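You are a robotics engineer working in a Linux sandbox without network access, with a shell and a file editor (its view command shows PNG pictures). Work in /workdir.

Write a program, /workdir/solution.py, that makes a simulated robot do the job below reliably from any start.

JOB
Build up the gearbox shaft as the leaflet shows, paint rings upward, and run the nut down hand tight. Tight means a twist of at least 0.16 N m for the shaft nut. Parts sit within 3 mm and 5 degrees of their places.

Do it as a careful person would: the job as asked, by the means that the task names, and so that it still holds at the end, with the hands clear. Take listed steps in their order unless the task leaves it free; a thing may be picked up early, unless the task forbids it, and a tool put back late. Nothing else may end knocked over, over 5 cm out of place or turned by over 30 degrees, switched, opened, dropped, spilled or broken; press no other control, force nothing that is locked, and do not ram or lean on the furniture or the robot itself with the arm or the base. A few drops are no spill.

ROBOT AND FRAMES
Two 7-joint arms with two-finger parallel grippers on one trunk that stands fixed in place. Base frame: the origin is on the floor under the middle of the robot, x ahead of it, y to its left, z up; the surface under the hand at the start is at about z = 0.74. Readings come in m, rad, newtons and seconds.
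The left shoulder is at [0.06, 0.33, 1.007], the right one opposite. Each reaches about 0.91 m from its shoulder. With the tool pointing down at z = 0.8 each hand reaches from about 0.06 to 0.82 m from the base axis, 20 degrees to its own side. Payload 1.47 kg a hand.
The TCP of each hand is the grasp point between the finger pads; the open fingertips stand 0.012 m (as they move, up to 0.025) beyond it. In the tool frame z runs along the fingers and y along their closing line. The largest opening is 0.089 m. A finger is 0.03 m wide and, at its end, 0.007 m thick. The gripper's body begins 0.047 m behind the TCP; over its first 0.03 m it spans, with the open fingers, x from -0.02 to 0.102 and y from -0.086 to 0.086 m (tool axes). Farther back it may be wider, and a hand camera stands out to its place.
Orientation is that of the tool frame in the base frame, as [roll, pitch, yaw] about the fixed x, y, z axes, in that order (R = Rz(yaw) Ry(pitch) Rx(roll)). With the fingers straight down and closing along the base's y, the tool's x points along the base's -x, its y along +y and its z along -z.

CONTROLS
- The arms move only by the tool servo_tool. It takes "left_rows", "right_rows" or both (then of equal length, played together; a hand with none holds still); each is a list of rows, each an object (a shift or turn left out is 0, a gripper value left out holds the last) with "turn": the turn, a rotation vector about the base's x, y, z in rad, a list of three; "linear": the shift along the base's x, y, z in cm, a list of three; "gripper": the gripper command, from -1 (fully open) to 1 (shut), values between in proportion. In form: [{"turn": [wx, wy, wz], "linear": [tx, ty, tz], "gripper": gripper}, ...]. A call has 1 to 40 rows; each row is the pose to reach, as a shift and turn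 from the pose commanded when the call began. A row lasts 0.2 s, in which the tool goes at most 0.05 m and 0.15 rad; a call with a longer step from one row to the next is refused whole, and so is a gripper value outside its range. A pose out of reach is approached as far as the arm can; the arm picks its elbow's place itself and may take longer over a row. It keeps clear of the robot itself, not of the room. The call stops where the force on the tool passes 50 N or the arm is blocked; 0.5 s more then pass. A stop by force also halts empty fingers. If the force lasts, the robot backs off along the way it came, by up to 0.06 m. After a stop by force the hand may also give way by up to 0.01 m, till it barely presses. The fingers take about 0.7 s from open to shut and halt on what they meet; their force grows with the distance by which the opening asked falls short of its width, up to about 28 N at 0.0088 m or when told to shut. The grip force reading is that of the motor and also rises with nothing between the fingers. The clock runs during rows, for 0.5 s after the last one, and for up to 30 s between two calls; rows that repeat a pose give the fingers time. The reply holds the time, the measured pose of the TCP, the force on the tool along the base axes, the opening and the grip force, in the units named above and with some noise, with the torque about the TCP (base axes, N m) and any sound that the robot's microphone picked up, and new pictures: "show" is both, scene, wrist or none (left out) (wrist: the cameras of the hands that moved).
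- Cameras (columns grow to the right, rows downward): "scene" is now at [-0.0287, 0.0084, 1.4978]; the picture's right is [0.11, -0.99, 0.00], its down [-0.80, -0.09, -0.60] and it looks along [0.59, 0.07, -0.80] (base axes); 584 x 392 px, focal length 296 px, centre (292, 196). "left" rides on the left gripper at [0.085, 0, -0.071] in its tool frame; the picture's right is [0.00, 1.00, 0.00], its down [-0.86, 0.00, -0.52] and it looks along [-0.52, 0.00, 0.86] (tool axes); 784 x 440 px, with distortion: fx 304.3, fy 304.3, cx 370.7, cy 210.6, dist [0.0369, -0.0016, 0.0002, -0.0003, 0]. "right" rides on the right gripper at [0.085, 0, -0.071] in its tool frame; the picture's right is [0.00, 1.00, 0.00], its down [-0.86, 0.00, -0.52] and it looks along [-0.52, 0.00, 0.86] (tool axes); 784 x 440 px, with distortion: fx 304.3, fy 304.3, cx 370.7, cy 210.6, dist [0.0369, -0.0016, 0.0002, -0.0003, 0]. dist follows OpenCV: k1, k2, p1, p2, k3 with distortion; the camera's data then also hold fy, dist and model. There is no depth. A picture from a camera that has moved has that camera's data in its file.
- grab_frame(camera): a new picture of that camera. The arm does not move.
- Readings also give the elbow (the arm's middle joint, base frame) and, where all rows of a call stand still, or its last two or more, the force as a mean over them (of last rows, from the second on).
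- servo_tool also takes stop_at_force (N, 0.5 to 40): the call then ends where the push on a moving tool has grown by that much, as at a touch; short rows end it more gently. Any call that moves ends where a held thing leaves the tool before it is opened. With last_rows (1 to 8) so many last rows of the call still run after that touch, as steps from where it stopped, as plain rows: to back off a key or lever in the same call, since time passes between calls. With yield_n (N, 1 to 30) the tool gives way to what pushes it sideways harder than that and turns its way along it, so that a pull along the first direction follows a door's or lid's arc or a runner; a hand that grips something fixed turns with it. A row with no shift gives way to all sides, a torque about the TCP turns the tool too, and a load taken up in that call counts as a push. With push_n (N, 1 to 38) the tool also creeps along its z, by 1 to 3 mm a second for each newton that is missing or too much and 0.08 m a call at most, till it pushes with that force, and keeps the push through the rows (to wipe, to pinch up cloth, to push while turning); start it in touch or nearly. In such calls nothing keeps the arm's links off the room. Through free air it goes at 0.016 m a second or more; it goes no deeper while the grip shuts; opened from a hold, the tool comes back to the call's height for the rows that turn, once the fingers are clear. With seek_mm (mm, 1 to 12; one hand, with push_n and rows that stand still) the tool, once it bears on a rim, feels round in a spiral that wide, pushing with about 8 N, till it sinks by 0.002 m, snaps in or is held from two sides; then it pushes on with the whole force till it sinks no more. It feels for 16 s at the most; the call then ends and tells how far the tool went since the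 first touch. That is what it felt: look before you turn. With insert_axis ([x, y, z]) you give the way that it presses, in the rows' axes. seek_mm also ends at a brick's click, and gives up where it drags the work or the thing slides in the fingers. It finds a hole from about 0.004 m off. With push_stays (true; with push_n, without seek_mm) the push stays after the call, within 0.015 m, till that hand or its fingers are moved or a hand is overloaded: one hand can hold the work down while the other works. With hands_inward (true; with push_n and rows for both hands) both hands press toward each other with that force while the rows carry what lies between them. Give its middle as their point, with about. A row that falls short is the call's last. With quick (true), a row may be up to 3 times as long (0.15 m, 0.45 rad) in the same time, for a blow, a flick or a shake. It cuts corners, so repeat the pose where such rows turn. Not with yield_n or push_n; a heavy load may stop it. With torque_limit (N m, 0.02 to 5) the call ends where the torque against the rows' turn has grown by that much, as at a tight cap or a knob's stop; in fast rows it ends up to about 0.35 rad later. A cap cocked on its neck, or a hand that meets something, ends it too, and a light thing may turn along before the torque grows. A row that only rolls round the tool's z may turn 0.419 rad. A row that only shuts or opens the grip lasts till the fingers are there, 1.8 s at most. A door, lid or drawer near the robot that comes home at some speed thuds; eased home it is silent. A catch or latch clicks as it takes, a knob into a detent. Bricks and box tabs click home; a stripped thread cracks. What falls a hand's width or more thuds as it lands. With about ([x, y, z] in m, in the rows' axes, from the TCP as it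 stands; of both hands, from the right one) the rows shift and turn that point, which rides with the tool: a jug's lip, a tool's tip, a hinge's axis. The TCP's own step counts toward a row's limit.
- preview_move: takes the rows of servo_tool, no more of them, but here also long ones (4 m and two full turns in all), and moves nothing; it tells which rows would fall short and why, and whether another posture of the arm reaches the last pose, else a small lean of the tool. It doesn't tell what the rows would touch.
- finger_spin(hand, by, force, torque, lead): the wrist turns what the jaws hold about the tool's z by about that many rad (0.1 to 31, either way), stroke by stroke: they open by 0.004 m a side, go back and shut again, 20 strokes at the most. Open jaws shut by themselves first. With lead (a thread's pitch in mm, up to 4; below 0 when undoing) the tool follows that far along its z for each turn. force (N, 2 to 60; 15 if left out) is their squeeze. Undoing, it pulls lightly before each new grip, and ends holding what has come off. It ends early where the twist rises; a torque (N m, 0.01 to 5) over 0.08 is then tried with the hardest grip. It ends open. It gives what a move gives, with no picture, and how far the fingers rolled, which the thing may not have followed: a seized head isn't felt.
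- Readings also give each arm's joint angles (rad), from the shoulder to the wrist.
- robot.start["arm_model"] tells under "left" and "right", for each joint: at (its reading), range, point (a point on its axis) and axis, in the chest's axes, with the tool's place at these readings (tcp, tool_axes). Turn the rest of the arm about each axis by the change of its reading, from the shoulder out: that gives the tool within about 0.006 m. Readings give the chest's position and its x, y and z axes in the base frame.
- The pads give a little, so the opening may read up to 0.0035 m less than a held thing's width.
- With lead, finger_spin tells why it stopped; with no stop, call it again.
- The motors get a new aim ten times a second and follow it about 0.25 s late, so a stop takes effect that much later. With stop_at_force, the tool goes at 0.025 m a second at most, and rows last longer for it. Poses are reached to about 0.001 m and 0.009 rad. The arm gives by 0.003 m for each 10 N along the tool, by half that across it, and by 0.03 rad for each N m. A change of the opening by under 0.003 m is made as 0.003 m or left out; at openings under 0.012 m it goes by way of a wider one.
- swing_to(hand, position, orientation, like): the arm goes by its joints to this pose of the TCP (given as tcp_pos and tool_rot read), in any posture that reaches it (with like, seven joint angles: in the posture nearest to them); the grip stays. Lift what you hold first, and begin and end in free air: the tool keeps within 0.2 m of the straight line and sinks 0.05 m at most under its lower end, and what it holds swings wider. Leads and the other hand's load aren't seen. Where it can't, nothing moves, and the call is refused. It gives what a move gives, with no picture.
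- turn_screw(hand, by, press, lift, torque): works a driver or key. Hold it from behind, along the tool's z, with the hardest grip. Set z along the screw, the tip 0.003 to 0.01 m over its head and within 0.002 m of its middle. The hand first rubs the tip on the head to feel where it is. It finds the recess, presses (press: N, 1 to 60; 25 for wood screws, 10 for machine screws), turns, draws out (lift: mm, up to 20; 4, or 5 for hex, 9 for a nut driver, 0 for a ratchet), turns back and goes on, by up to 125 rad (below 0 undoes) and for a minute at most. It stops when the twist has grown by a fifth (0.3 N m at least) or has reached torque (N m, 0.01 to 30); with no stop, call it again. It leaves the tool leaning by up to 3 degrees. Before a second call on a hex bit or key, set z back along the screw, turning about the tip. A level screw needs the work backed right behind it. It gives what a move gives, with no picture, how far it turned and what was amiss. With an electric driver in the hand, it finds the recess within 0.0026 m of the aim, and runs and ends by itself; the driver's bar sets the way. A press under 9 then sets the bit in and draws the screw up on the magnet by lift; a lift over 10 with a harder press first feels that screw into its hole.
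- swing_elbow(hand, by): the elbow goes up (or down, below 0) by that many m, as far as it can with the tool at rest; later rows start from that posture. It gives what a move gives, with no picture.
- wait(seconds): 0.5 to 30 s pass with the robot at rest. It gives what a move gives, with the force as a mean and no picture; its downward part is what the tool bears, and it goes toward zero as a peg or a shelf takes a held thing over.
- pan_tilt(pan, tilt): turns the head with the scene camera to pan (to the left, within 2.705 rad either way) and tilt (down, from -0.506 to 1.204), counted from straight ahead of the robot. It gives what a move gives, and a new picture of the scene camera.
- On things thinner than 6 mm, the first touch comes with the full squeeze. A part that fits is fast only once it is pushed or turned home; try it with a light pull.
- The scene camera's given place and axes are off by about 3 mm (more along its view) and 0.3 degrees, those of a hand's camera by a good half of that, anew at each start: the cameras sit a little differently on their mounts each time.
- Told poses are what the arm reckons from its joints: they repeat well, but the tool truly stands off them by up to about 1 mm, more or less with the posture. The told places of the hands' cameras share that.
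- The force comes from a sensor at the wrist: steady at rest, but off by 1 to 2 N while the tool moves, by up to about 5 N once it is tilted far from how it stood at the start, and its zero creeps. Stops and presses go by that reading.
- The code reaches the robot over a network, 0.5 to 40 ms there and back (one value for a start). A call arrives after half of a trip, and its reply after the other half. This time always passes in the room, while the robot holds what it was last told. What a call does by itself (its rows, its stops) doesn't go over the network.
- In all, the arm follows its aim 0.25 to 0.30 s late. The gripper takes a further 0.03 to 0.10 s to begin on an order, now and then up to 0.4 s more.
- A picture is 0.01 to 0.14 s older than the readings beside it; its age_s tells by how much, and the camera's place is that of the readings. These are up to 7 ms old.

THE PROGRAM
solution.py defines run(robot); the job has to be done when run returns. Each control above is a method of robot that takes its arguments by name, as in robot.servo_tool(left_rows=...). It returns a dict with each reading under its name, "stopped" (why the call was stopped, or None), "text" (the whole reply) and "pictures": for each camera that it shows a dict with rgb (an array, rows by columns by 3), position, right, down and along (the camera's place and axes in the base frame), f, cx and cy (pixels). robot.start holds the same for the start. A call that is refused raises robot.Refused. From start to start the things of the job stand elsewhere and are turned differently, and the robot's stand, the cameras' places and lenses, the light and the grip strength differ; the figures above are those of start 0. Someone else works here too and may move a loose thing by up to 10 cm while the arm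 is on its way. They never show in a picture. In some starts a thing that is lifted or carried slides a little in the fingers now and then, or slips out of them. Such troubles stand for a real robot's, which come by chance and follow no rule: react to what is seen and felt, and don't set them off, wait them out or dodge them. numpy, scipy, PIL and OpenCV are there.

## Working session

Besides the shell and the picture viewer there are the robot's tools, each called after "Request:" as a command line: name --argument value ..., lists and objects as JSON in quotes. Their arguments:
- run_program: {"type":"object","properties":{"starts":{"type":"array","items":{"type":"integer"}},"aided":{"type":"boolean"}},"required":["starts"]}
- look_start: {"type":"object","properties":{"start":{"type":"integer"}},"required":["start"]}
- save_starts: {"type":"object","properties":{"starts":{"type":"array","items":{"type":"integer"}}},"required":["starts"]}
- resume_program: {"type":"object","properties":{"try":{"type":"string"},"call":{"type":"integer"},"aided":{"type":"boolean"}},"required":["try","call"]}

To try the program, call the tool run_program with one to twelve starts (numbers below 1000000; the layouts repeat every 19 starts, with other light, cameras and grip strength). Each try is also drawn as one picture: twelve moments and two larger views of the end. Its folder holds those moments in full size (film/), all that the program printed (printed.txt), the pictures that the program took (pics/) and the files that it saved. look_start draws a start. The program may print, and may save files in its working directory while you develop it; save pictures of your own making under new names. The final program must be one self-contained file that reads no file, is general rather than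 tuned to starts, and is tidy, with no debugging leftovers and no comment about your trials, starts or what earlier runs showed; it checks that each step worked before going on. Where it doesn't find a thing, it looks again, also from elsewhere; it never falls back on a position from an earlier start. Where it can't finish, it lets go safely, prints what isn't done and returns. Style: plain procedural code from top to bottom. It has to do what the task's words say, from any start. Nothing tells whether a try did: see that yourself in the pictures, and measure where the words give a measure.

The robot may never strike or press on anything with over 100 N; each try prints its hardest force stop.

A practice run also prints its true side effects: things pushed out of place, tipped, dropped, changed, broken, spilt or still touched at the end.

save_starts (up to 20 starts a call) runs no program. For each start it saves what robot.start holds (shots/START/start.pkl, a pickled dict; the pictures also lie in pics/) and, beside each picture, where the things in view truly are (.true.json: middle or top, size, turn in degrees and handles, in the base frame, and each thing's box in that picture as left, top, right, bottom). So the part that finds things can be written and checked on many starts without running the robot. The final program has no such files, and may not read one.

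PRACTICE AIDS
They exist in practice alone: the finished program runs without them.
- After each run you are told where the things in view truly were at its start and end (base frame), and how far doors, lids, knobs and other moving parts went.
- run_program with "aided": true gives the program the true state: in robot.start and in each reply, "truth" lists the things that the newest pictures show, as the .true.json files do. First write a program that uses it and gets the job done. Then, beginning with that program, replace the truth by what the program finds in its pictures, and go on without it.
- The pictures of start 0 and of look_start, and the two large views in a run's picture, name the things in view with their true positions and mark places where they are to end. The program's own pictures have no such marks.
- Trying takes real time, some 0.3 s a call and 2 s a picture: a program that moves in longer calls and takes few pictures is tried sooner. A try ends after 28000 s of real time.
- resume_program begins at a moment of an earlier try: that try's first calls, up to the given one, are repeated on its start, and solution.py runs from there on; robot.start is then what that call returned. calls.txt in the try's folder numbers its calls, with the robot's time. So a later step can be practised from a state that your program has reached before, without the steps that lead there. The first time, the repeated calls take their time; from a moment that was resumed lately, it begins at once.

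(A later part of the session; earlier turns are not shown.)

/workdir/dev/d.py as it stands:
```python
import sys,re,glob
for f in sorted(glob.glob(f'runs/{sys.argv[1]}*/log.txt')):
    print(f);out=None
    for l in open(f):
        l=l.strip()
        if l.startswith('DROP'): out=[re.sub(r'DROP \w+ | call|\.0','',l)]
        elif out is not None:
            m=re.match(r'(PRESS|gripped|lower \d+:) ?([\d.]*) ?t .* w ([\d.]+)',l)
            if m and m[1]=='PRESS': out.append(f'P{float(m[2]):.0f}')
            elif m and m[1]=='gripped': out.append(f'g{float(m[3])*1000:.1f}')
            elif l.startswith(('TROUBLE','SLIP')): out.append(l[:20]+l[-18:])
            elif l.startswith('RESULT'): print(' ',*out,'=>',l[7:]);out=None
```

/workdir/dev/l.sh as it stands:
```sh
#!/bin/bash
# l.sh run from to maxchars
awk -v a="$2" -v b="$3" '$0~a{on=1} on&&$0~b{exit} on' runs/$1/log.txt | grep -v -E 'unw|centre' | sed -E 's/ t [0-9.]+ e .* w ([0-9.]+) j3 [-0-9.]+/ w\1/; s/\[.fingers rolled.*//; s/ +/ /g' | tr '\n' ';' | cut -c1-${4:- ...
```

Request:
run_program --starts '[11,15,5,2]' --aided true

```text
start 11: the program did not end by itself; ended at 2258 s after 1109 calls; force stops 0; side effects: none; picture: runs/041_start11/film.png
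truly, at the start (base frame, m): thrust washer middle [0.394, 0.169, 0.754], turned -88.0 degrees; needle bearing middle [0.685, -0.061, 0.754], turned -133.0 degrees; red-ringed gear middle [0.4, 0.412, 0.754], turned 52.0 degrees; brass synchro ring middle [0.343, -0.24, 0.744], turned 90.0 degrees; synchro hub middle [0.672, 0.053, 0.746], turned -95.0 degrees; shift sleeve middle [0.698, -0.399, 0.752], turned 155.0 degrees; brass synchro ring middle [0.556, 0.452, 0.744], turned 99.0 degrees; needle bearing middle [0.577, 0.356, 0.754], turned 159.0 degrees; yellow-ringed gear middle [0.471, -0.378, 0.754], turned -77.0 degrees; thrust washer middle [0.44, -0.17, 0.754], turned -109.0 degrees; green-ringed gear middle [0.567, 0.244, 0.749], turned -5.0 degrees; spacer tube middle [0.371, -0.408, 0.748], turned -159.0 degrees; blue-ringed gear middle [0.553, -0.201, 0.749], turned 168.0 degrees; ball bearing middle [0.468, 0.276, 0.747], turned 39.0 degrees; white-ringed gear middle [0.421, -0.053, 0.749], turned -180.0 degrees; dark lock washer middle [0.467, -0.255, 0.754], turned -78.0 degrees
truly, at the end (base frame, m): needle bearing middle [0.685, -0.061, 0.754], turned -133.0 degrees; red-ringed gear middle [0.536, 0.001, 0.804], turned -2.0 degrees; brass synchro ring middle [0.535, 0.001, 0.834], turned 111.0 degrees; synchro hub middle [0.535, 0.001, 0.824], turned -49.0 degrees; shift sleeve middle [0.536, 0.0, 0.822], turned -152.0 degrees; yellow-ringed gear middle [0.471, -0.378, 0.754], turned -77.0 degrees; thrust washer middle [0.44, -0.17, 0.754], turned -109.0 degrees; green-ringed gear middle [0.567, 0.244, 0.749], turned -5.0 degrees; spacer tube middle [0.371, -0.408, 0.748], turned -159.0 degrees; blue-ringed gear middle [0.553, -0.201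, 0.749], turned 168.0 degrees; ball bearing middle [0.468, 0.276, 0.747], turned 39.0 degrees; white-ringed gear middle [0.421, -0.053, 0.749], turned -180.0 degrees; dark lock washer middle [0.467, -0.255, 0.754], turned -78.0 degrees; shaft nut middle [0.358, 0.097, 0.747], turned 122.0 degrees
cut; not fitted: needle bearing, yellow gear, thrust washer, green gea

start 15: the program did not end by itself; ended at 717 s after 401 calls; force stops 0; side effects: none; picture: runs/041_start15/film.png
truly, at the start (base frame, m): thrust washer middle [0.361, 0.151, 0.754], turned -89.0 degrees; needle bearing middle [0.588, -0.099, 0.754], turned -99.0 degrees; red-ringed gear middle [0.522, 0.474, 0.754], turned -14.0 degrees; brass synchro ring middle [0.369, -0.385, 0.744], turned 54.0 degrees; synchro hub middle [0.345, 0.234, 0.746], turned -66.0 degrees; shift sleeve middle [0.324, -0.057, 0.752], turned 165.0 degrees; brass synchro ring middle [0.412, 0.495, 0.744], turned 30.0 degrees; needle bearing middle [0.517, 0.191, 0.754], turned -59.0 degrees; yellow-ringed gear middle [0.461, -0.249, 0.754], turned -81.0 degrees; thrust washer middle [0.303, -0.152, 0.754], turned -76.0 degrees; green-ringed gear middle [0.544, 0.328, 0.749], turned -132.0 degrees; spacer tube middle [0.559, -0.158, 0.748], turned 66.0 degrees; blue-ringed gear middle [0.616, -0.008, 0.749], turned 160.0 degrees; ball bearing middle [0.357, 0.347, 0.747], turned -117.0 degrees; white-ringed gear middle [0.336, 0.067, 0.749], turned -137.0 degrees; dark lock washer middle [0.37, -0.291, 0.754], turned -75.0 degrees
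truly, at the end (base frame, m): thrust washer middle [0.361, 0.151, 0.754], turned -89.0 degrees; needle bearing middle [0.588, -0.099, 0.754], turned -99.0 degrees; red-ringed gear middle [0.522, 0.474, 0.754], turned -14.0 degrees; brass synchro ring middle [0.369, -0.385, 0.744], turned 54.0 degrees; synchro hub middle [0.345, 0.234, 0.746], turned -66.0 degrees; shift sleeve middle [0.324, -0.057, 0.752], turned 165.0 degrees; brass synchro ring middle [0.412, 0.495, 0.744], turned 30.0 degrees; needle bearing middle [0.517, 0.191, 0.754], turned -59.0 degrees; yellow-ringed gear middle [0.461, -0.249, 0.754], turned -81.0 degrees; thrust washer middle [0.302, -0.153, 0.754], turned -77.0 degrees; green-ringed gear middle [0.544, 0.328, 0.749], turned -132.0 degrees; spacer tube middle [0.559, -0.158, 0.748], turned 66.0 degrees; blue-ringed gear middle [0.616, -0.008, 0.749], turned 160.0 degrees; ball bearing middle [0.357, 0.347, 0.747], turned -117.0 degrees; white-ringed gear middle [0.336, 0.067, 0.749], turned -137.0 degrees; dark lock washer middle [0.37, -0.291, 0.754], turned -75.0 degrees
the thrust washer is nowhere within reach; not fitted: thrust washer,

start 5: the program did not end by itself; ended at 572 s after 290 calls; force stops 0; side effects: none; picture: runs/041_start5/film.png
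truly, at the start (base frame, m): thrust washer middle [0.49, 0.036, 0.754], turned -83.0 degrees; needle bearing middle [0.531, -0.128, 0.754], turned 31.0 degrees; red-ringed gear middle [0.719, 0.116, 0.754], turned -178.0 degrees; brass synchro ring middle [0.553, -0.495, 0.744], turned 105.0 degrees; synchro hub middle [0.604, 0.209, 0.746], turned 9.0 degrees; shift sleeve middle [0.66, -0.463, 0.752], turned 9.0 degrees; brass synchro ring middle [0.512, 0.171, 0.744], turned -43.0 degrees; needle bearing middle [0.791, -0.061, 0.754], turned -155.0 degrees; yellow-ringed gear middle [0.687, -0.223, 0.754], turned 108.0 degrees; thrust washer middle [0.578, -0.252, 0.754], turned -93.0 degrees; green-ringed gear middle [0.63, 0.409, 0.749], turned 46.0 degrees; spacer tube middle [0.465, -0.272, 0.748], turned 167.0 degrees; blue-ringed gear middle [0.759, 0.028, 0.749], turned -88.0 degrees; ball bearing middle [0.48, 0.337, 0.747], turned 131.0 degrees; white-ringed gear middle [0.532, -0.053, 0.749], turned 74.0 degrees; dark lock washer middle [0.583, -0.329, 0.754], turned -83.0 degrees
truly, at the end (base frame, m): thrust washer middle [0.49, 0.036, 0.754], turned -83.0 degrees; red-ringed gear middle [0.635, -0.1, 0.804], turned 163.0 degrees; brass synchro ring middle [0.553, -0.495, 0.744], turned 105.0 degrees; synchro hub middle [0.604, 0.209, 0.746], turned 9.0 degrees; shift sleeve middle [0.66, -0.463, 0.752], turned 9.0 degrees; brass synchro ring middle [0.634, 0.029, 0.744], turned -164.0 degrees; needle bearing middle [0.791, -0.061, 0.754], turned -155.0 degrees; yellow-ringed gear middle [0.687, -0.223, 0.754], turned 108.0 degrees; green-ringed gear middle [0.63, 0.409, 0.749], turned 46.0 degrees; spacer tube middle [0.465, -0.272, 0.748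], turned 167.0 degrees; blue-ringed gear middle [0.759, 0.028, 0.749], turned -88.0 degrees; ball bearing middle [0.48, 0.337, 0.747], turned 131.0 degrees; white-ringed gear middle [0.532, -0.053, 0.749], turned 74.0 degrees; dark lock washer middle [0.583, -0.329, 0.754], turned -83.0 degrees; shaft nut middle [0.443, -0.207, 0.747], turned 66.0 degrees
the synchro ring does not go down to its seat; not fitted: synchro rin

start 2: the program did not end by itself; ended at 2465 s after 1174 calls; force stops 0; side effects: none; picture: runs/041_start2/film.png
truly, at the start (base frame, m): thrust washer middle [0.458, 0.122, 0.754], turned -71.0 degrees; needle bearing middle [0.647, 0.149, 0.754], turned -66.0 degrees; red-ringed gear middle [0.745, 0.148, 0.754], turned 92.0 degrees; brass synchro ring middle [0.569, -0.429, 0.744], turned -167.0 degrees; synchro hub middle [0.49, 0.005, 0.746], turned -73.0 degrees; shift sleeve middle [0.659, -0.369, 0.752], turned -8.0 degrees; brass synchro ring middle [0.621, 0.448, 0.744], turned -119.0 degrees; needle bearing middle [0.738, 0.049, 0.754], turned -156.0 degrees; yellow-ringed gear middle [0.693, -0.245, 0.754], turned 143.0 degrees; thrust washer middle [0.487, -0.127, 0.754], turned -85.0 degrees; green-ringed gear middle [0.683, 0.303, 0.749], turned 150.0 degrees; spacer tube middle [0.492, -0.333, 0.748], turned 50.0 degrees; blue-ringed gear middle [0.703, -0.117, 0.749], turned 33.0 degrees; ball bearing middle [0.528, 0.409, 0.747], turned -144.0 degrees; white-ringed gear middle [0.564, 0.281, 0.749], turned -177.0 degrees; dark lock washer middle [0.578, -0.244, 0.754], turned -111.0 degrees
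truly, at the end (base frame, m): needle bearing middle [0.647, 0.149, 0.754], turned -66.0 degrees; red-ringed gear middle [0.636, 0.0, 0.804], turned 106.0 degrees; shift sleeve middle [0.635, -0.001, 0.822], turned 12.0 degrees; brass synchro ring middle [0.636, -0.001, 0.834], turned -168.0 degrees; yellow-ringed gear middle [0.693, -0.245, 0.754], turned 143.0 degrees; thrust washer middle [0.487, -0.127, 0.754], turned -85.0 degrees; green-ringed gear middle [0.683, 0.303, 0.749], turned 150.0 degrees; spacer tube middle [0.492, -0.333, 0.748], turned 50.0 degrees; blue-ringed gear middle [0.703, -0.117, 0.749], turned 33.0 degrees; ball bearing middle [0.528, 0.409, 0.747], turned -144.0 degrees; white-ringed gear middle [0.564, 0.281, 0.749], turned -177.0 degrees; dark lock washer middle [0.578, -0.244, 0.754], turned -111.0 degrees; shaft nut middle [0.486, 0.229, 0.747], turned -128.0 degrees
cut; not fitted: needle bearing, yellow gear, thrust washer, green gea
```

```bash
cd /workdir; python3 dev/d.py 041 | cut -c1-170; echo; dev/l.sh 041_start15 'STEP thrust' 'XXX' 3000; echo; dev/l.sh 041_start5 'STEP synchro ring' 'XXX' 3000
```

```text
runs/041_start11/log.txt
  ring 70 P69 P64 g43.9 g43.9 => the synchro ring is not on the shaft
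  ring 70 a1 s4 z5 t168 295 P78 g51.7 P70 P68 => 0.0 a1 s1 z-0 t180
  ring 70 a1 s1 z-0 t180 338 P69 P68 g50.0 P69 P68 => 0.0 a0 s1 z-0 t180
  ring 70 a-5 s-3 z6 t166 385 P77 g53.3 SLIP synchro ring [ w the measured one P70 P69 g51.1 P70 P68 => 0.0 a1 s1 z-0 t180
  ring 70 a-2 s7 z6 t166 445 P70 P64 g50.4 SLIP synchro ring [ w the measured one P69 P69 g51.1 P69 P68 => 0.0 a1 s1 z-0 t180
  ring 70 a-2 s-1 z5 t168 511 P69 P68 g49.1 P70 P68 => 0.0 a1 s1 z-0 t180
  ring 70 a-7 s4 z5 t164 558 P77 g52.4 P69 P68 => 0.0 a1 s0 z-0 t180
  ring 70 a-5 s-5 z5 t164 601 P70 P64 g51.1 P69 P68 => 0.0 a1 s0 z-0 t180
  ring 90 P85 P85 g24.8 g24.8 => the synchro ring is not on the shaft
  ring 90 a2 s-6 z2 t6 760 P89 P85 g51.7 P89 P88 => 0.0 a1 s1 z-0 t0
  ring 90 a5 s5 z2 t6 808 P90 P93 P91 g51.7 P89 P88 => 0.0 a1 s2 z-0 t0
  ring 90 a-6 s4 z3 t7 858 P90 P88 g50.4 P89 P88 => 0.0 a1 s1 z-0 t0
  ring 90 a2 s2 z-0 t0 906 P89 P88 g50.4 P89 P88 => 0.0 a1 s1 z-0 t0
  ring 90 a-3 s1 z2 t5 953 P91 P90 g51.7 SLIP synchro ring [ w the measured one P89 P88 g51.1 P89 P88 => 0.0 a1 s1 z-0 t0
  ring 90 a0 s-3 z2 t5 1019 P89 P88 g49.1 P89 P88 => 0.0 a1 s0 z-0 t0
  ring 90 a3 s7 z3 t6 1066 P84 P85 g51.7 P89 P88 => 0.0 a1 s1 z-0 t0
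runs/041_start15/log.txt
runs/041_start2/log.txt
  ring 70 P70 P64 g42.4 g42.4 => the synchro ring is not on the shaft
  ring 70 a-0 s-0 z-0 t0 318 P70 P68 g51.2 P70 P68 => 0.0 a-2 s-0 z-0 t0
  ring 70 a-1 s-0 z-0 t0 366 P70 P69 g51.5 P70 P68 => 0.0 a-1 s1 z-0 t0
  ring 70 a1 s-4 z6 t13 413 P70 P64 g52.5 P70 P68 => 0.0 a-1 s1 z-0 t0
  ring 70 a-1 s9 z5 t14 461 P70 P64 g51.5 SLIP synchro ring [ w the measured one P69 P68 g49.3 P70 P68 => 0.0 a0 s2 z-0 t0
  ring 70 a0 s2 z-0 t0 587 P69 P69 g50.9 P69 P68 => 0.0 a-1 s1 z-0 t0
  ring 70 a-5 s-5 z5 t14 636 P70 P64 g42.4 g42.4 => -70.0 a-1 s-8 z5 t16
  ring 90 P84 P86 g24.8 g24.8 => the synchro ring is not on the shaft
  ring 90 a1 s-4 z2 t5 842 P90 P94 P92 g51.5 P90 P88 => 0.0 a0 s-1 z-0 t0
  ring 90 a3 s-0 z2 t5 891 P92 P88 g51.5 P90 P88 => 0.0 a0 s-1 z-0 t0
  ring 90 a-4 s-3 z2 t5 938 P90 P88 g51.5 P90 P88 => 0.0 a0 s-0 z-0 t0
  ring 90 a0 s-1 z-0 t0 986 P90 P88 g51.5 P90 P88 => 0.0 a-1 s-1 z-0 t0
  ring 90 a-1 s-1 z-0 t0 1034 P90 P88 g51.5 P90 P88 => 0.0 a-1 s-0 z-0 t0
  ring 90 a0 s5 z2 t5 1082 P90 P94 P92 g51.5 P90 P90 => 0.0 a0 s-1 z-0 t0
  ring 90 a2 s4 z2 t5 1130 P90 P94 P92 g51.5 P90 P88 => 0.0 a0 s-1 z-0 t0
runs/041_start5/log.txt
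  ring 70 P69 P63 g43.2 g43.2 => the synchro ring is not on the shaft
  ring 70 a-8 s-1 z5 t15 245 P77 g52.0 TROUBLE the shaft isng a13 s1 z145 t15 TROUBLE the shaft isng a14 s1 z145 t15 TROUBLE the shaft isng a14 s1 z145 t15 => 930.0 a-7 s

STEP thrust washer 46.0 t 78.0 real 77 call 58;hover right [ 0.3 -0.64 0.78 0.82 0.75] [-187.71 -151.67 36.13]; seen [0. 0.15] 1.3 1.01; gripped w0.0477 ;SLIP thrust washer [-184.41 -152.67 57.3 ] 96.9 ng left the tool; the commanded pose is now the measured one;PRINT the thrust washer slipped out of the fingers;inspect thrust washer 3 [-183.08 -152.73 12.85] [0.02 0.03 1. ] 0.12 []; PRESS 41.3 w0.0289 ;PRINT the thrust washer is not on the shaft;inspect thrust washer 3 [-183.12 -152.54 12.67] [0.03 0.01 1. ] 0.13 [];inspect thrust washer 3 [-103.3 382.65 35.35] [-0.61 0.74 0.27] -1.0 [];inspect thrust washer 3 [-214.28 267.95 25.65] [-0.6 0.66 0.45] -1.0 []; PRESS 41.2 w0.0289 STOP ;PRINT the thrust washer is not on the shaft;inspect thrust washer 3 [-183.48 -152.52 13.44] [0. 0.01 1. ] 0.15 [];inspect thrust washer 3 [-175.62 -60.01 25.75] [-0.38 0.9 -0.2 ] -1.0 []; PRESS 41.5 w0.0289 ;PRINT the thrust washer is not on the shaft;PRINT the thrust washer is nowhere within reach; not fitted: thrust washer, needle bearing, red gear, synchro ring, synchro hub, shift sleeve, synchro ring, needle bearing, yellow gear, thrust washer, green gear, spacer tube, blue gear, ball bearing, white gear, lock washer, shaft nut;


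STEP synchro ring 70.0 t 326.1 real 329 call 179;inspect synchro ring 3 [-122.61 270.39 4.95] [-0.01 -0.02 -1. ] 0.57 [];hover left [ 0.48 -0.34 0.77 0.69 0.75] [-125.92 269.18 28.16]; gripped w0.0537 ;SLIP synchro ring [-65.57 199.3 46. ] 399.6 ng left the tool; the commanded pose is now the measured one;PRINT the synchro ring slipped out of the fingers;inspect synchro ring 3 [-106.11 252.55 4.84] [-0.06 0.02 -1. ] 0.53 [];hover left [ 0.5 -0.37 0.77 0.72 0.75] [-109.42 251.35 28.16]; gripped w0.0517 ; lower 214: 213.7 w0.0517 ; felt shaft left [-0.03 -0.42];DROP synchro ring 70.0 a-8 s-1 z5 t15 call 245; PRESS 77.2 w0.0347 STOP ; gripped w0.052 ; lower 214: 213.7 w0.052 ;TROUBLE the shaft is not inside the synchro ring a13 s1 z145 t15; lower 243: 242.9 w0.052 ; lower 214: 213.7 w0.052 ;TROUBLE the shaft is not inside the synchro ring a14 s1 z145 t15; lower 243: 242.6 w0.052 ; lower 214: 213.6 w0.052 ;TROUBLE the shaft is not inside the synchro ring a14 s1 z145 t15; lower 243: 242.8 w0.052 ;RESULT 930.0 a-7 s-0 z175 t15; lower 243: 242.9 w0.052 ;PRINT the synchro ring does not go down to its seat; not fitted: synchro ring, synchro hub, shift sleeve, synchro ring, needle bearing, yellow gear, thrust washer, green gear, spacer tube, blue gear, ball bearing, white gear, lock washer, shaft nut;put [ 0.65 -0.49 0.77 5.3 0.75] [ 0. 120. 0.] [ 0. -0. 1.]; lower 12: 11.8 w0.052 ; lower -5: -1.4 w0.052 STOP ;
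```

```bash
cd /workdir && cat src/d_find.py; head -8 runs/041_start15/log.txt | cut -c1-250; ls runs/041_start15/pics | grep png | tr '\n' ' ' | cut -c1-700
```

```text
# ---------------------------------------------------------------- finding things

def find_plate(view):
    """Roughly where the blue plate lies on the wooden table, or None."""
    x, y = np.mgrid[0.25:1.0:0.005, -0.6:0.6:0.005]
    points = np.dstack([x, y, np.full_like(x, TABLE + 0.008)])
    red, _, blue = sample(view, view.tones ** 2 + 8, points).transpose(2, 0, 1)
    likely = (cv2.blur(np.float32(blue > 1.25 * red), (25, 25), borderType=cv2.BORDER_CONSTANT)
              * cv2.blur(np.float32(red > 1.15 * blue), (61, 61), borderType=cv2.BORDER_CONSTANT)
              * (abs(x - 0.605) < 0.245))
    if likely.max() < 0.15:
        return None
    return np.r_[points.reshape(-1, 3)[likely.argmax(), :2], TABLE]


def on_leaflet(stand, sideways, up):
    """Points on the leaflet, which leans back from the middle of its foot at stand (x, y, yaw)."""
    back, aside = heading(stand[2]), heading(stand[2] + np.pi / 2)
    return np.r_[stand[:2], TABLE + 0.005] + np.outer(sideways, aside) + np.outer(up, 0.5 * back + 0.866 * UP)


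def leaflet_match(views, stand, step):
    """How well, from 0 to 1, the leaflet's foot and sides at that stand have paper within them and none without."""
    along, inset = (grid.ravel() for grid in np.meshgrid(np.linspace(-1, 1, 15), step * np.array([0.7, 1.5, 3])))
    sides = np.tile(0.08 + 0.06 * along, 2)
    within, without = (on_leaflet(stand, np.r_[0.19 * along, 0.21 - by, by - 0.21], np.r_[by, sides])
                       for by in (inset, -inset))
    return np.mean([sample(view, view.paper, within) * sample(view, view.other, without) for view in views])


def fit_leaflet(views, stand, step, count):
    """The stand near that one at which the leaflet's edges fit best, and how well."""
    stands = [stand + step * np.array([x, y, 5 * turn]) for x in range(-count, count + 1)
              for y in range(-count, count + 1) for turn in range(-4, 5)]
    matches = [leaflet_match(views, stand, step) for stand in stands]
    return stands[np.argmax(matches)], max(matches)


def paper_view(view):
    """What leaflet_match() needs of a view."""
    paper = cv2.morphologyEx(view.colours["paper"], cv2.MORPH_CLOSE, np.ones((5, 5)))
    return SimpleNamespace(at=view.at, axes=view.axes, picture=view.picture, paper=paper, other=1 - paper)


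def place_leaflet(job, stand):
    """Note where the leaflet stands, and points just behind its face."""
    sideways, up = np.meshgrid(np.linspace(-0.195, 0.195, 17), np.r_[0.01:0.1:0.015, 0.1:0.33:0.03])
    job.stand, job.leaflet = stand, on_leaflet(stand, sideways, up) + 0.012 * heading(stand[2])


def find_fixtures(job):
    """Take the arms out of the head camera's view, and find shaft and leaflet with it."""
    for arm in job.arms:
        take_stock(job, arm)
        follow(job, arm, sweep(arm, [to_polar(arm, arm.pose), np.array(PARKED)]))
        unwind(job, arm)
    for pan, tilt in ((0.0, 0.93), (0.25, 0.8), (-0.25, 0.8)):
        view = view_of(job.robot.pan_tilt(pan=pan, tilt=tilt)["pictures"]["scene"])
        job.shaft = job.last_seen = find_plate(view)
        if job.shaft is not None:
            stand, match = fit_leaflet([paper_view(view)], np.r_[job.shaft[:2] + [0.25, 0], 0], 0.012, 16)
            if match > 0.3:
                return place_leaflet(job, stand)
    raise Trouble("the shaft and its leaflet are not in sight")


def look(job, arm):
    view = view_of(job.robot.grab_frame(camera=arm.name)["pictures"][arm.name], job.mounts[arm.name], arm.gains)
    hide(view, arm_balls(arm, arm.pose, opening(job, arm)))
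    hide(view, [np.r_[point, 0.014] for point in job.leaflet if point[2] > TABLE + 0.04])
    hide(view, [np.array([x, y, z, np.clip(radius, 0.016, 0.035)]) for x, y, radius, top in shaft_posts(job)
                for z in np.arange(TABLE + 0.02, top, 0.01)])
    return view


def take_note(job, arm, view):
    """Bring the list of loose things up to date with a picture. Returns those seen in it.

    Of each kind, only as many stay listed as are left to fit.
    """
    things, seen = [thing for thing in job.things if not is_gone(view, thing)], []
    for thing in detect(view, [kind for kind in KINDS if kind in job.todo]):
        distance = np.linalg.norm(thing.at - view.at)
        thing.trust, thing.sightings = thing.trust / distance, [sighting(arm, view, thing)]
        rivals = [other for other in things if gap(thing, other) < -0.012]
        same = [other for other in rivals if other.kind is thing.kind and np.linalg.norm(other.at - thing.at) < 0.011]
        if same:
            same[0].sightings += thing.sightings
            if thing.trust > same[0].trust or distance < 0.22:
                same[0].at, same[0].trust = thing.at, thing.trust
            seen.append(same[0])
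        elif all(other.kind is thing.kind or other.trust < thing.trust for other in rivals):
            things = [other for other in things if gap(thing, other) >= -0.012] + [thing]
    things.sort(key=lambda thing: (thing.doubted, -thing.trust))
    kinds = [thing.kind for thing in things]
    job.things = [thing for k, thing in enumerate(things) if kinds[:k].count(thing.kind) < job.todo.count(thing.kind)]
    return seen


def forget(job, thing):
    job.things = [other for other in job.things if other is not thing]


def is_gone(view, thing):
    _, radius, z = thing.kind.bands[0]
    return (lies_flat(thing) and in_sight(view, thing.kind, thing.at) and np.linalg.norm(thing.at - view.at) < 0.35
            and share(view, "wood", thing.at + z * UP + radius * circle(36)) > 0.7
            and examine(view, thing.kind, thing.at).trust < 0.1)


def lies_as_noted(view, thing):
    at, sharp = fit_rims(view, thing.kind, thing.at)
    log("  seen", (at - thing.at)[:2] / MM, round(float(sharp), 2), round(float(examine(view, thing.kind, at).trust), 2))
    return np.linalg.norm(at - thing.at) < 0.003 and (sharp > 1.5 or examine(view, thing.kind, at).trust > 0.15)


def line_of_sight(arm, point, twist, lean):
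    """The way that the hand's camera looks at a point which it sees well clear of the fingers."""
    return np.sin(lean + 0.33) * heading(yaw_at(arm, point, twist)) - np.cos(lean + 0.33) * UP


def go_and_look(job, arm, point, distance, twists=(0.5, 0.9, 1.4, 2.0), leans=(0.0, 0.25, 0.5)):
    """A view of that point, past the shaft, from the first of those stances that the arm can take, or None."""
    for lean, twist in product(leans, twists):
        sight = line_of_sight(arm, point, twist, lean)
        pose = np.r_[point, yaw_at(arm, point, twist), lean]
        pose = shifted(pose, -distance * sight - tool_axes(pose) @ CAMERA)
        beam = np.array([(*(point - back * sight), 0.015) for back in np.arange(0.05, distance, 0.02)])
        if (is_easy(arm, pose) and clearance(beam, shaft_posts(job)) > 0
                and clearance(arm_balls(arm, pose, FULL_OPEN), obstacles(job)) > 0.012
                and travel(job, arm, pose, FULL_OPEN)):
            return look(job, arm)
    return None


def views_around(job, point):
    """Up to three views of that point from different sides."""
    views = []
    for distance, lean, arm, twist in product((0.19, 0.26), (0.2, 0.0, 0.5), nearest_first(job, point), ALL_ROUND):
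        sight = line_of_sight(arm, point, twist, lean)
        if len(views) < 3 and all(sight @ unit(point - view.at) < 0.8 for view in views):
            view = go_and_look(job, arm, point, distance, (twist,), (lean,))
            if view:
                views.append(view)
    return views


def nearest_first(job, point):
    return sorted(job.arms, key=lambda arm: np.linalg.norm(point - arm.shoulder))


def find_foot(view, near):
    """Where the shaft's dark foot stands on the plate."""
    places = near + 0.002 * np.array([(x, y, 0) for x in range(-12, 13) for y in range(-12, 13)])
    shares = [sample(view, view.colours[colour], places[:, None] + z * UP + radius * circle(36)).mean(1)
              for colour, radius, z in SHAFT_FOOT.bands]
    at, _ = fit_rims(view, SHAFT_FOOT, places[np.prod(shares, 0).argmax()], (0.0015, 0.0005, 0.00015))
    return SimpleNamespace(kind=SHAFT_FOOT, at=at)


def survey(job):
    """Look the table over with both hands, then settle the cameras' mounts and the shaft's place."""
    feet, papers = [], []
    for arm in job.arms:
        views = [go_and_look(job, arm, job.shaft + [x, arm.side * y, 0], 0.38) for x, y in SURVEY]
        views = [view for view in views if view]
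        arm.gains = white_balance(views) if views else 1.0
        for view in views:
            view.colours = colour_maps(view.tones, arm.gains)
            take_note(job, arm, view)
            papers.append(paper_view(view))
            if sample(view, view.tones, job.shaft + 0.05 * circle(12)).any(-1).all():
                feet.append(sighting(arm, view, find_foot(view, job.shaft)))
        marks = [thing for thing in job.things if len(thing.sightings) > 1 and len(thing.kind.levels) == 1]
        if marks:
            mark = min(marks, key=lambda thing: np.linalg.norm(thing.at[:2] - [0.42, 0.3 * arm.side]))
            for twist, lean in ((0.5, LEAN), (0.5, 0.0), (2.0, 0.0), (3.6, 0.0), (2.0, 0.5)):
                view = go_and_look(job, arm, mark.at + 0.01 * UP, 0.17, (twist,), (lean,))
                if view:
                    take_note(job, arm, view)
    if len(feet) < 2:
        raise Trouble("the shaft's foot is not in sight")
    calibrate(job)
    place_leaflet(job, fit_leaflet(papers, job.stand, 0.003, 7)[0])
    job.shaft[:2] = np.median(sighted_places(feet, job.mounts)[0], axis=0)
    for thing in job.things:
        thing.doubted = False


def close_look(job, thing):
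    """Measure from as close as the hands can get where the thing lies. Returns whether it is there."""
    misses = 0
    for distance in (0.15, 0.2, 0.26, 0.33):
        for twists in ((0.5, 0.9, 1.4, 2.0), (1.7, 1.2, 2.3, 0.7)):
            for arm in nearest_first(job, thing.at):
                view = go_and_look(job, arm, thing.at + thing.kind.height * UP, distance, twists)
                if view:
                    if any(thing is other for other in take_note(job, arm, view)):
                        thing.angle = nut_angle(view, thing)
                        return True
                    misses += 1
                    if misses > 1 or is_gone(view, thing):
                        return False
                    break
    return False


def mark_clues(job, view, kind):
    """Rate each pixel from -1 to 1 for showing the sought part; what other things explain counts for little."""
    unclaimed = SimpleNamespace(at=view.at, axes=view.axes, picture=view.picture, free=np.ones_like(view.free))
    hide(unclaimed, [np.r_[thing.at + z * thing.axis, 0.9 * thing.kind.radius] for thing in job.things
                     if thing.kind is not kind or not thing.doubted for z in (0, thing.kind.height)])
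    hide(unclaimed, [np.r_[point, 0.019] for point in job.leaflet] + [np.r_[rest, 0.027] for rest in job.rests])
    view.clues = (skin_map(view, kind) * (1.2 + 0.8 * unclaimed.free) - 1) * view.free


def settled(views, kind, middle, axis):
    """That pose of a part, made exact where its rims in those views, or the pose itself, say that it lies flat."""
    side = np.sign(axis[2])
    for level in kind.levels:
        seen = [examine(view, kind, np.r_[middle[:2], TABLE + level]) for view in views]
        middles = np.array([middle_of(thing) for thing in seen])
        scatter = np.linalg.norm(middles - middles.mean(0), axis=1).mean()
        if side > 0 and np.median([thing.trust for thing in seen]) > 0.3 + 0.7 * scatter / MM:
            return middles.mean(0), UP
        flat = TABLE + level + resting_height(kind, side)
        if np.hypot(*axis[:2]) < 0.15 and abs(middle[2] - flat) < 0.0028:
            return np.r_[middle[:2], flat], side * UP
    return middle, axis


def inspect(job, thing, least_match=0.2):
    """Measure from several sides where and how the thing lies. Returns whether it is there."""
    kind, views = thing.kind, views_around(job, middle_of(thing))
    thing.doubted = True
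    if len(views) < 2:
        return False
    for view in views:
        mark_clues(job, view, kind)
    middle, axis, match = fit_pose(views, kind, middle_of(thing), 0.02)
    log("inspect", kind.name, len(views), (middle - job.shaft) / MM, axis, round(float(match), 2), [round(float(paint_vote(view, kind, middle, axis)), 2) for view in views if kind.is_gear])
    if match < (0.2 if lies_flat(thing) else least_match) or middle[0] < job.shaft[0] + BENCH_FRONT:
        return False
    if (sum(paint_vote(view, kind, middle, axis) for view in views) if kind.is_gear else axis[2]) < 0:
        axis = -axis
    middle, thing.axis = settled(views, kind, middle, axis)
    thing.at = middle - kind.waist * thing.axis
    thing.angle = nut_angle(views[0], thing)
    return True


def locate(job, kind):
    """A part of that kind, freshly measured, or None if one of that kind is missing."""
    listed = [thing for thing in job.things if thing.kind is kind]
    if len(listed) < job.todo.count(kind):
        return None
    thing = max(listed, key=lambda thing: thing.doubted)
    if not thing.doubted and close_look(job, thing):
        return thing
    if any(other is thing for other in job.things) and inspect(job, thing):
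        return thing
    forget(job, thing)
    job.last_seen = thing.at
    return None


def search(job, kind, distance, twist, least_match):
    """Look all over the bench for a missing part, from where it was last seen on. Returns it, or None."""
    spots = [job.shaft + [x, side * y, 0] for x, y in SURVEY + FARTHER for side in HANDS.values()]
    twists, tried = sorted(ALL_ROUND, key=lambda other: abs(other - twist)), list(job.passed_over)
    for spot in [job.last_seen] + sorted(spots, key=lambda spot: np.linalg.norm(spot - job.last_seen)):
        for arm in nearest_first(job, spot):
            view = go_and_look(job, arm, spot, distance, twists)
            if view:
                break
        else:
            continue
        take_note(job, arm, view)
        mark_clues(job, view, kind)
        suspects = [thing for thing in job.things if thing.kind is kind and thing.doubted]
        suspects += [loose(kind, point - kind.waist * heading(0), heading(0))
                     for point, match in unexplained(view, kind, job.shaft) if match > least_match]
        for thing in suspects:
            forget(job, thing)
            if all(np.linalg.norm(middle_of(thing) - point) > 0.02 for point in tried):
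                tried.append(middle_of(thing))
                job.things.append(thing)
                if inspect(job, thing, least_match):
                    return thing
                forget(job, thing)
    job.passed_over = []
    return None
  unwind left [ 0.15 -0.54 -0.66  2.03 -0.32  1.55 -2.22]
  unwound [-0.48 -0.4  -0.2   2.04 -0.09  1.49 -2.46]
  unwind right [ 0.56 -0.77 -0.84  2.01 -0.55  1.68 -1.98]
  unwound [-0.32 -0.43 -0.34  2.05 -0.13  1.5  -2.41]
shaft [485.89   0.13 740.  ] mounts [-1.78  3.42 -2.43 -1.08  2.09  1.49] [ 0.28 -0.37 -1.06 -3.66 -0.45 -0.37] things 16 t 78.0
survey err [-0.11  0.01] [0.51 0.34] 15 15
STEP thrust washer 46.0 t 78.0 real 77 call 58
hover right [ 0.3  -0.64  0.78  0.82  0.75] [-187.71 -151.67   36.13]
000_left.png 000_right.png 000_scene.png 006_scene.png 009_left.png 013_left.png 016_left.png 020_left.png 024_left.png 027_left.png 031_left.png 035_left.png 041_right.png 044_right.png 047_right.png 051_right.png 055_right.png 058_right.png 062_right.png 065_right.png 069_right.png 073_right.png 077_right.png 086_right.png 089_right.png 093_right.png 096_right.png 102_right.png 106_right.png 113_right.png 120_left.png 126_right.png 132_left.png 138_right.png 144_left.png 149_right.png 155_left.png 160_right.png 164_right.png 171_right.png 177_left.png 180_left.png 183_left.png 187_left.png 209_right.png 212_right.png 216_right.png 219_right.png 222_right.png 225_right.png 228_right.png 234
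```

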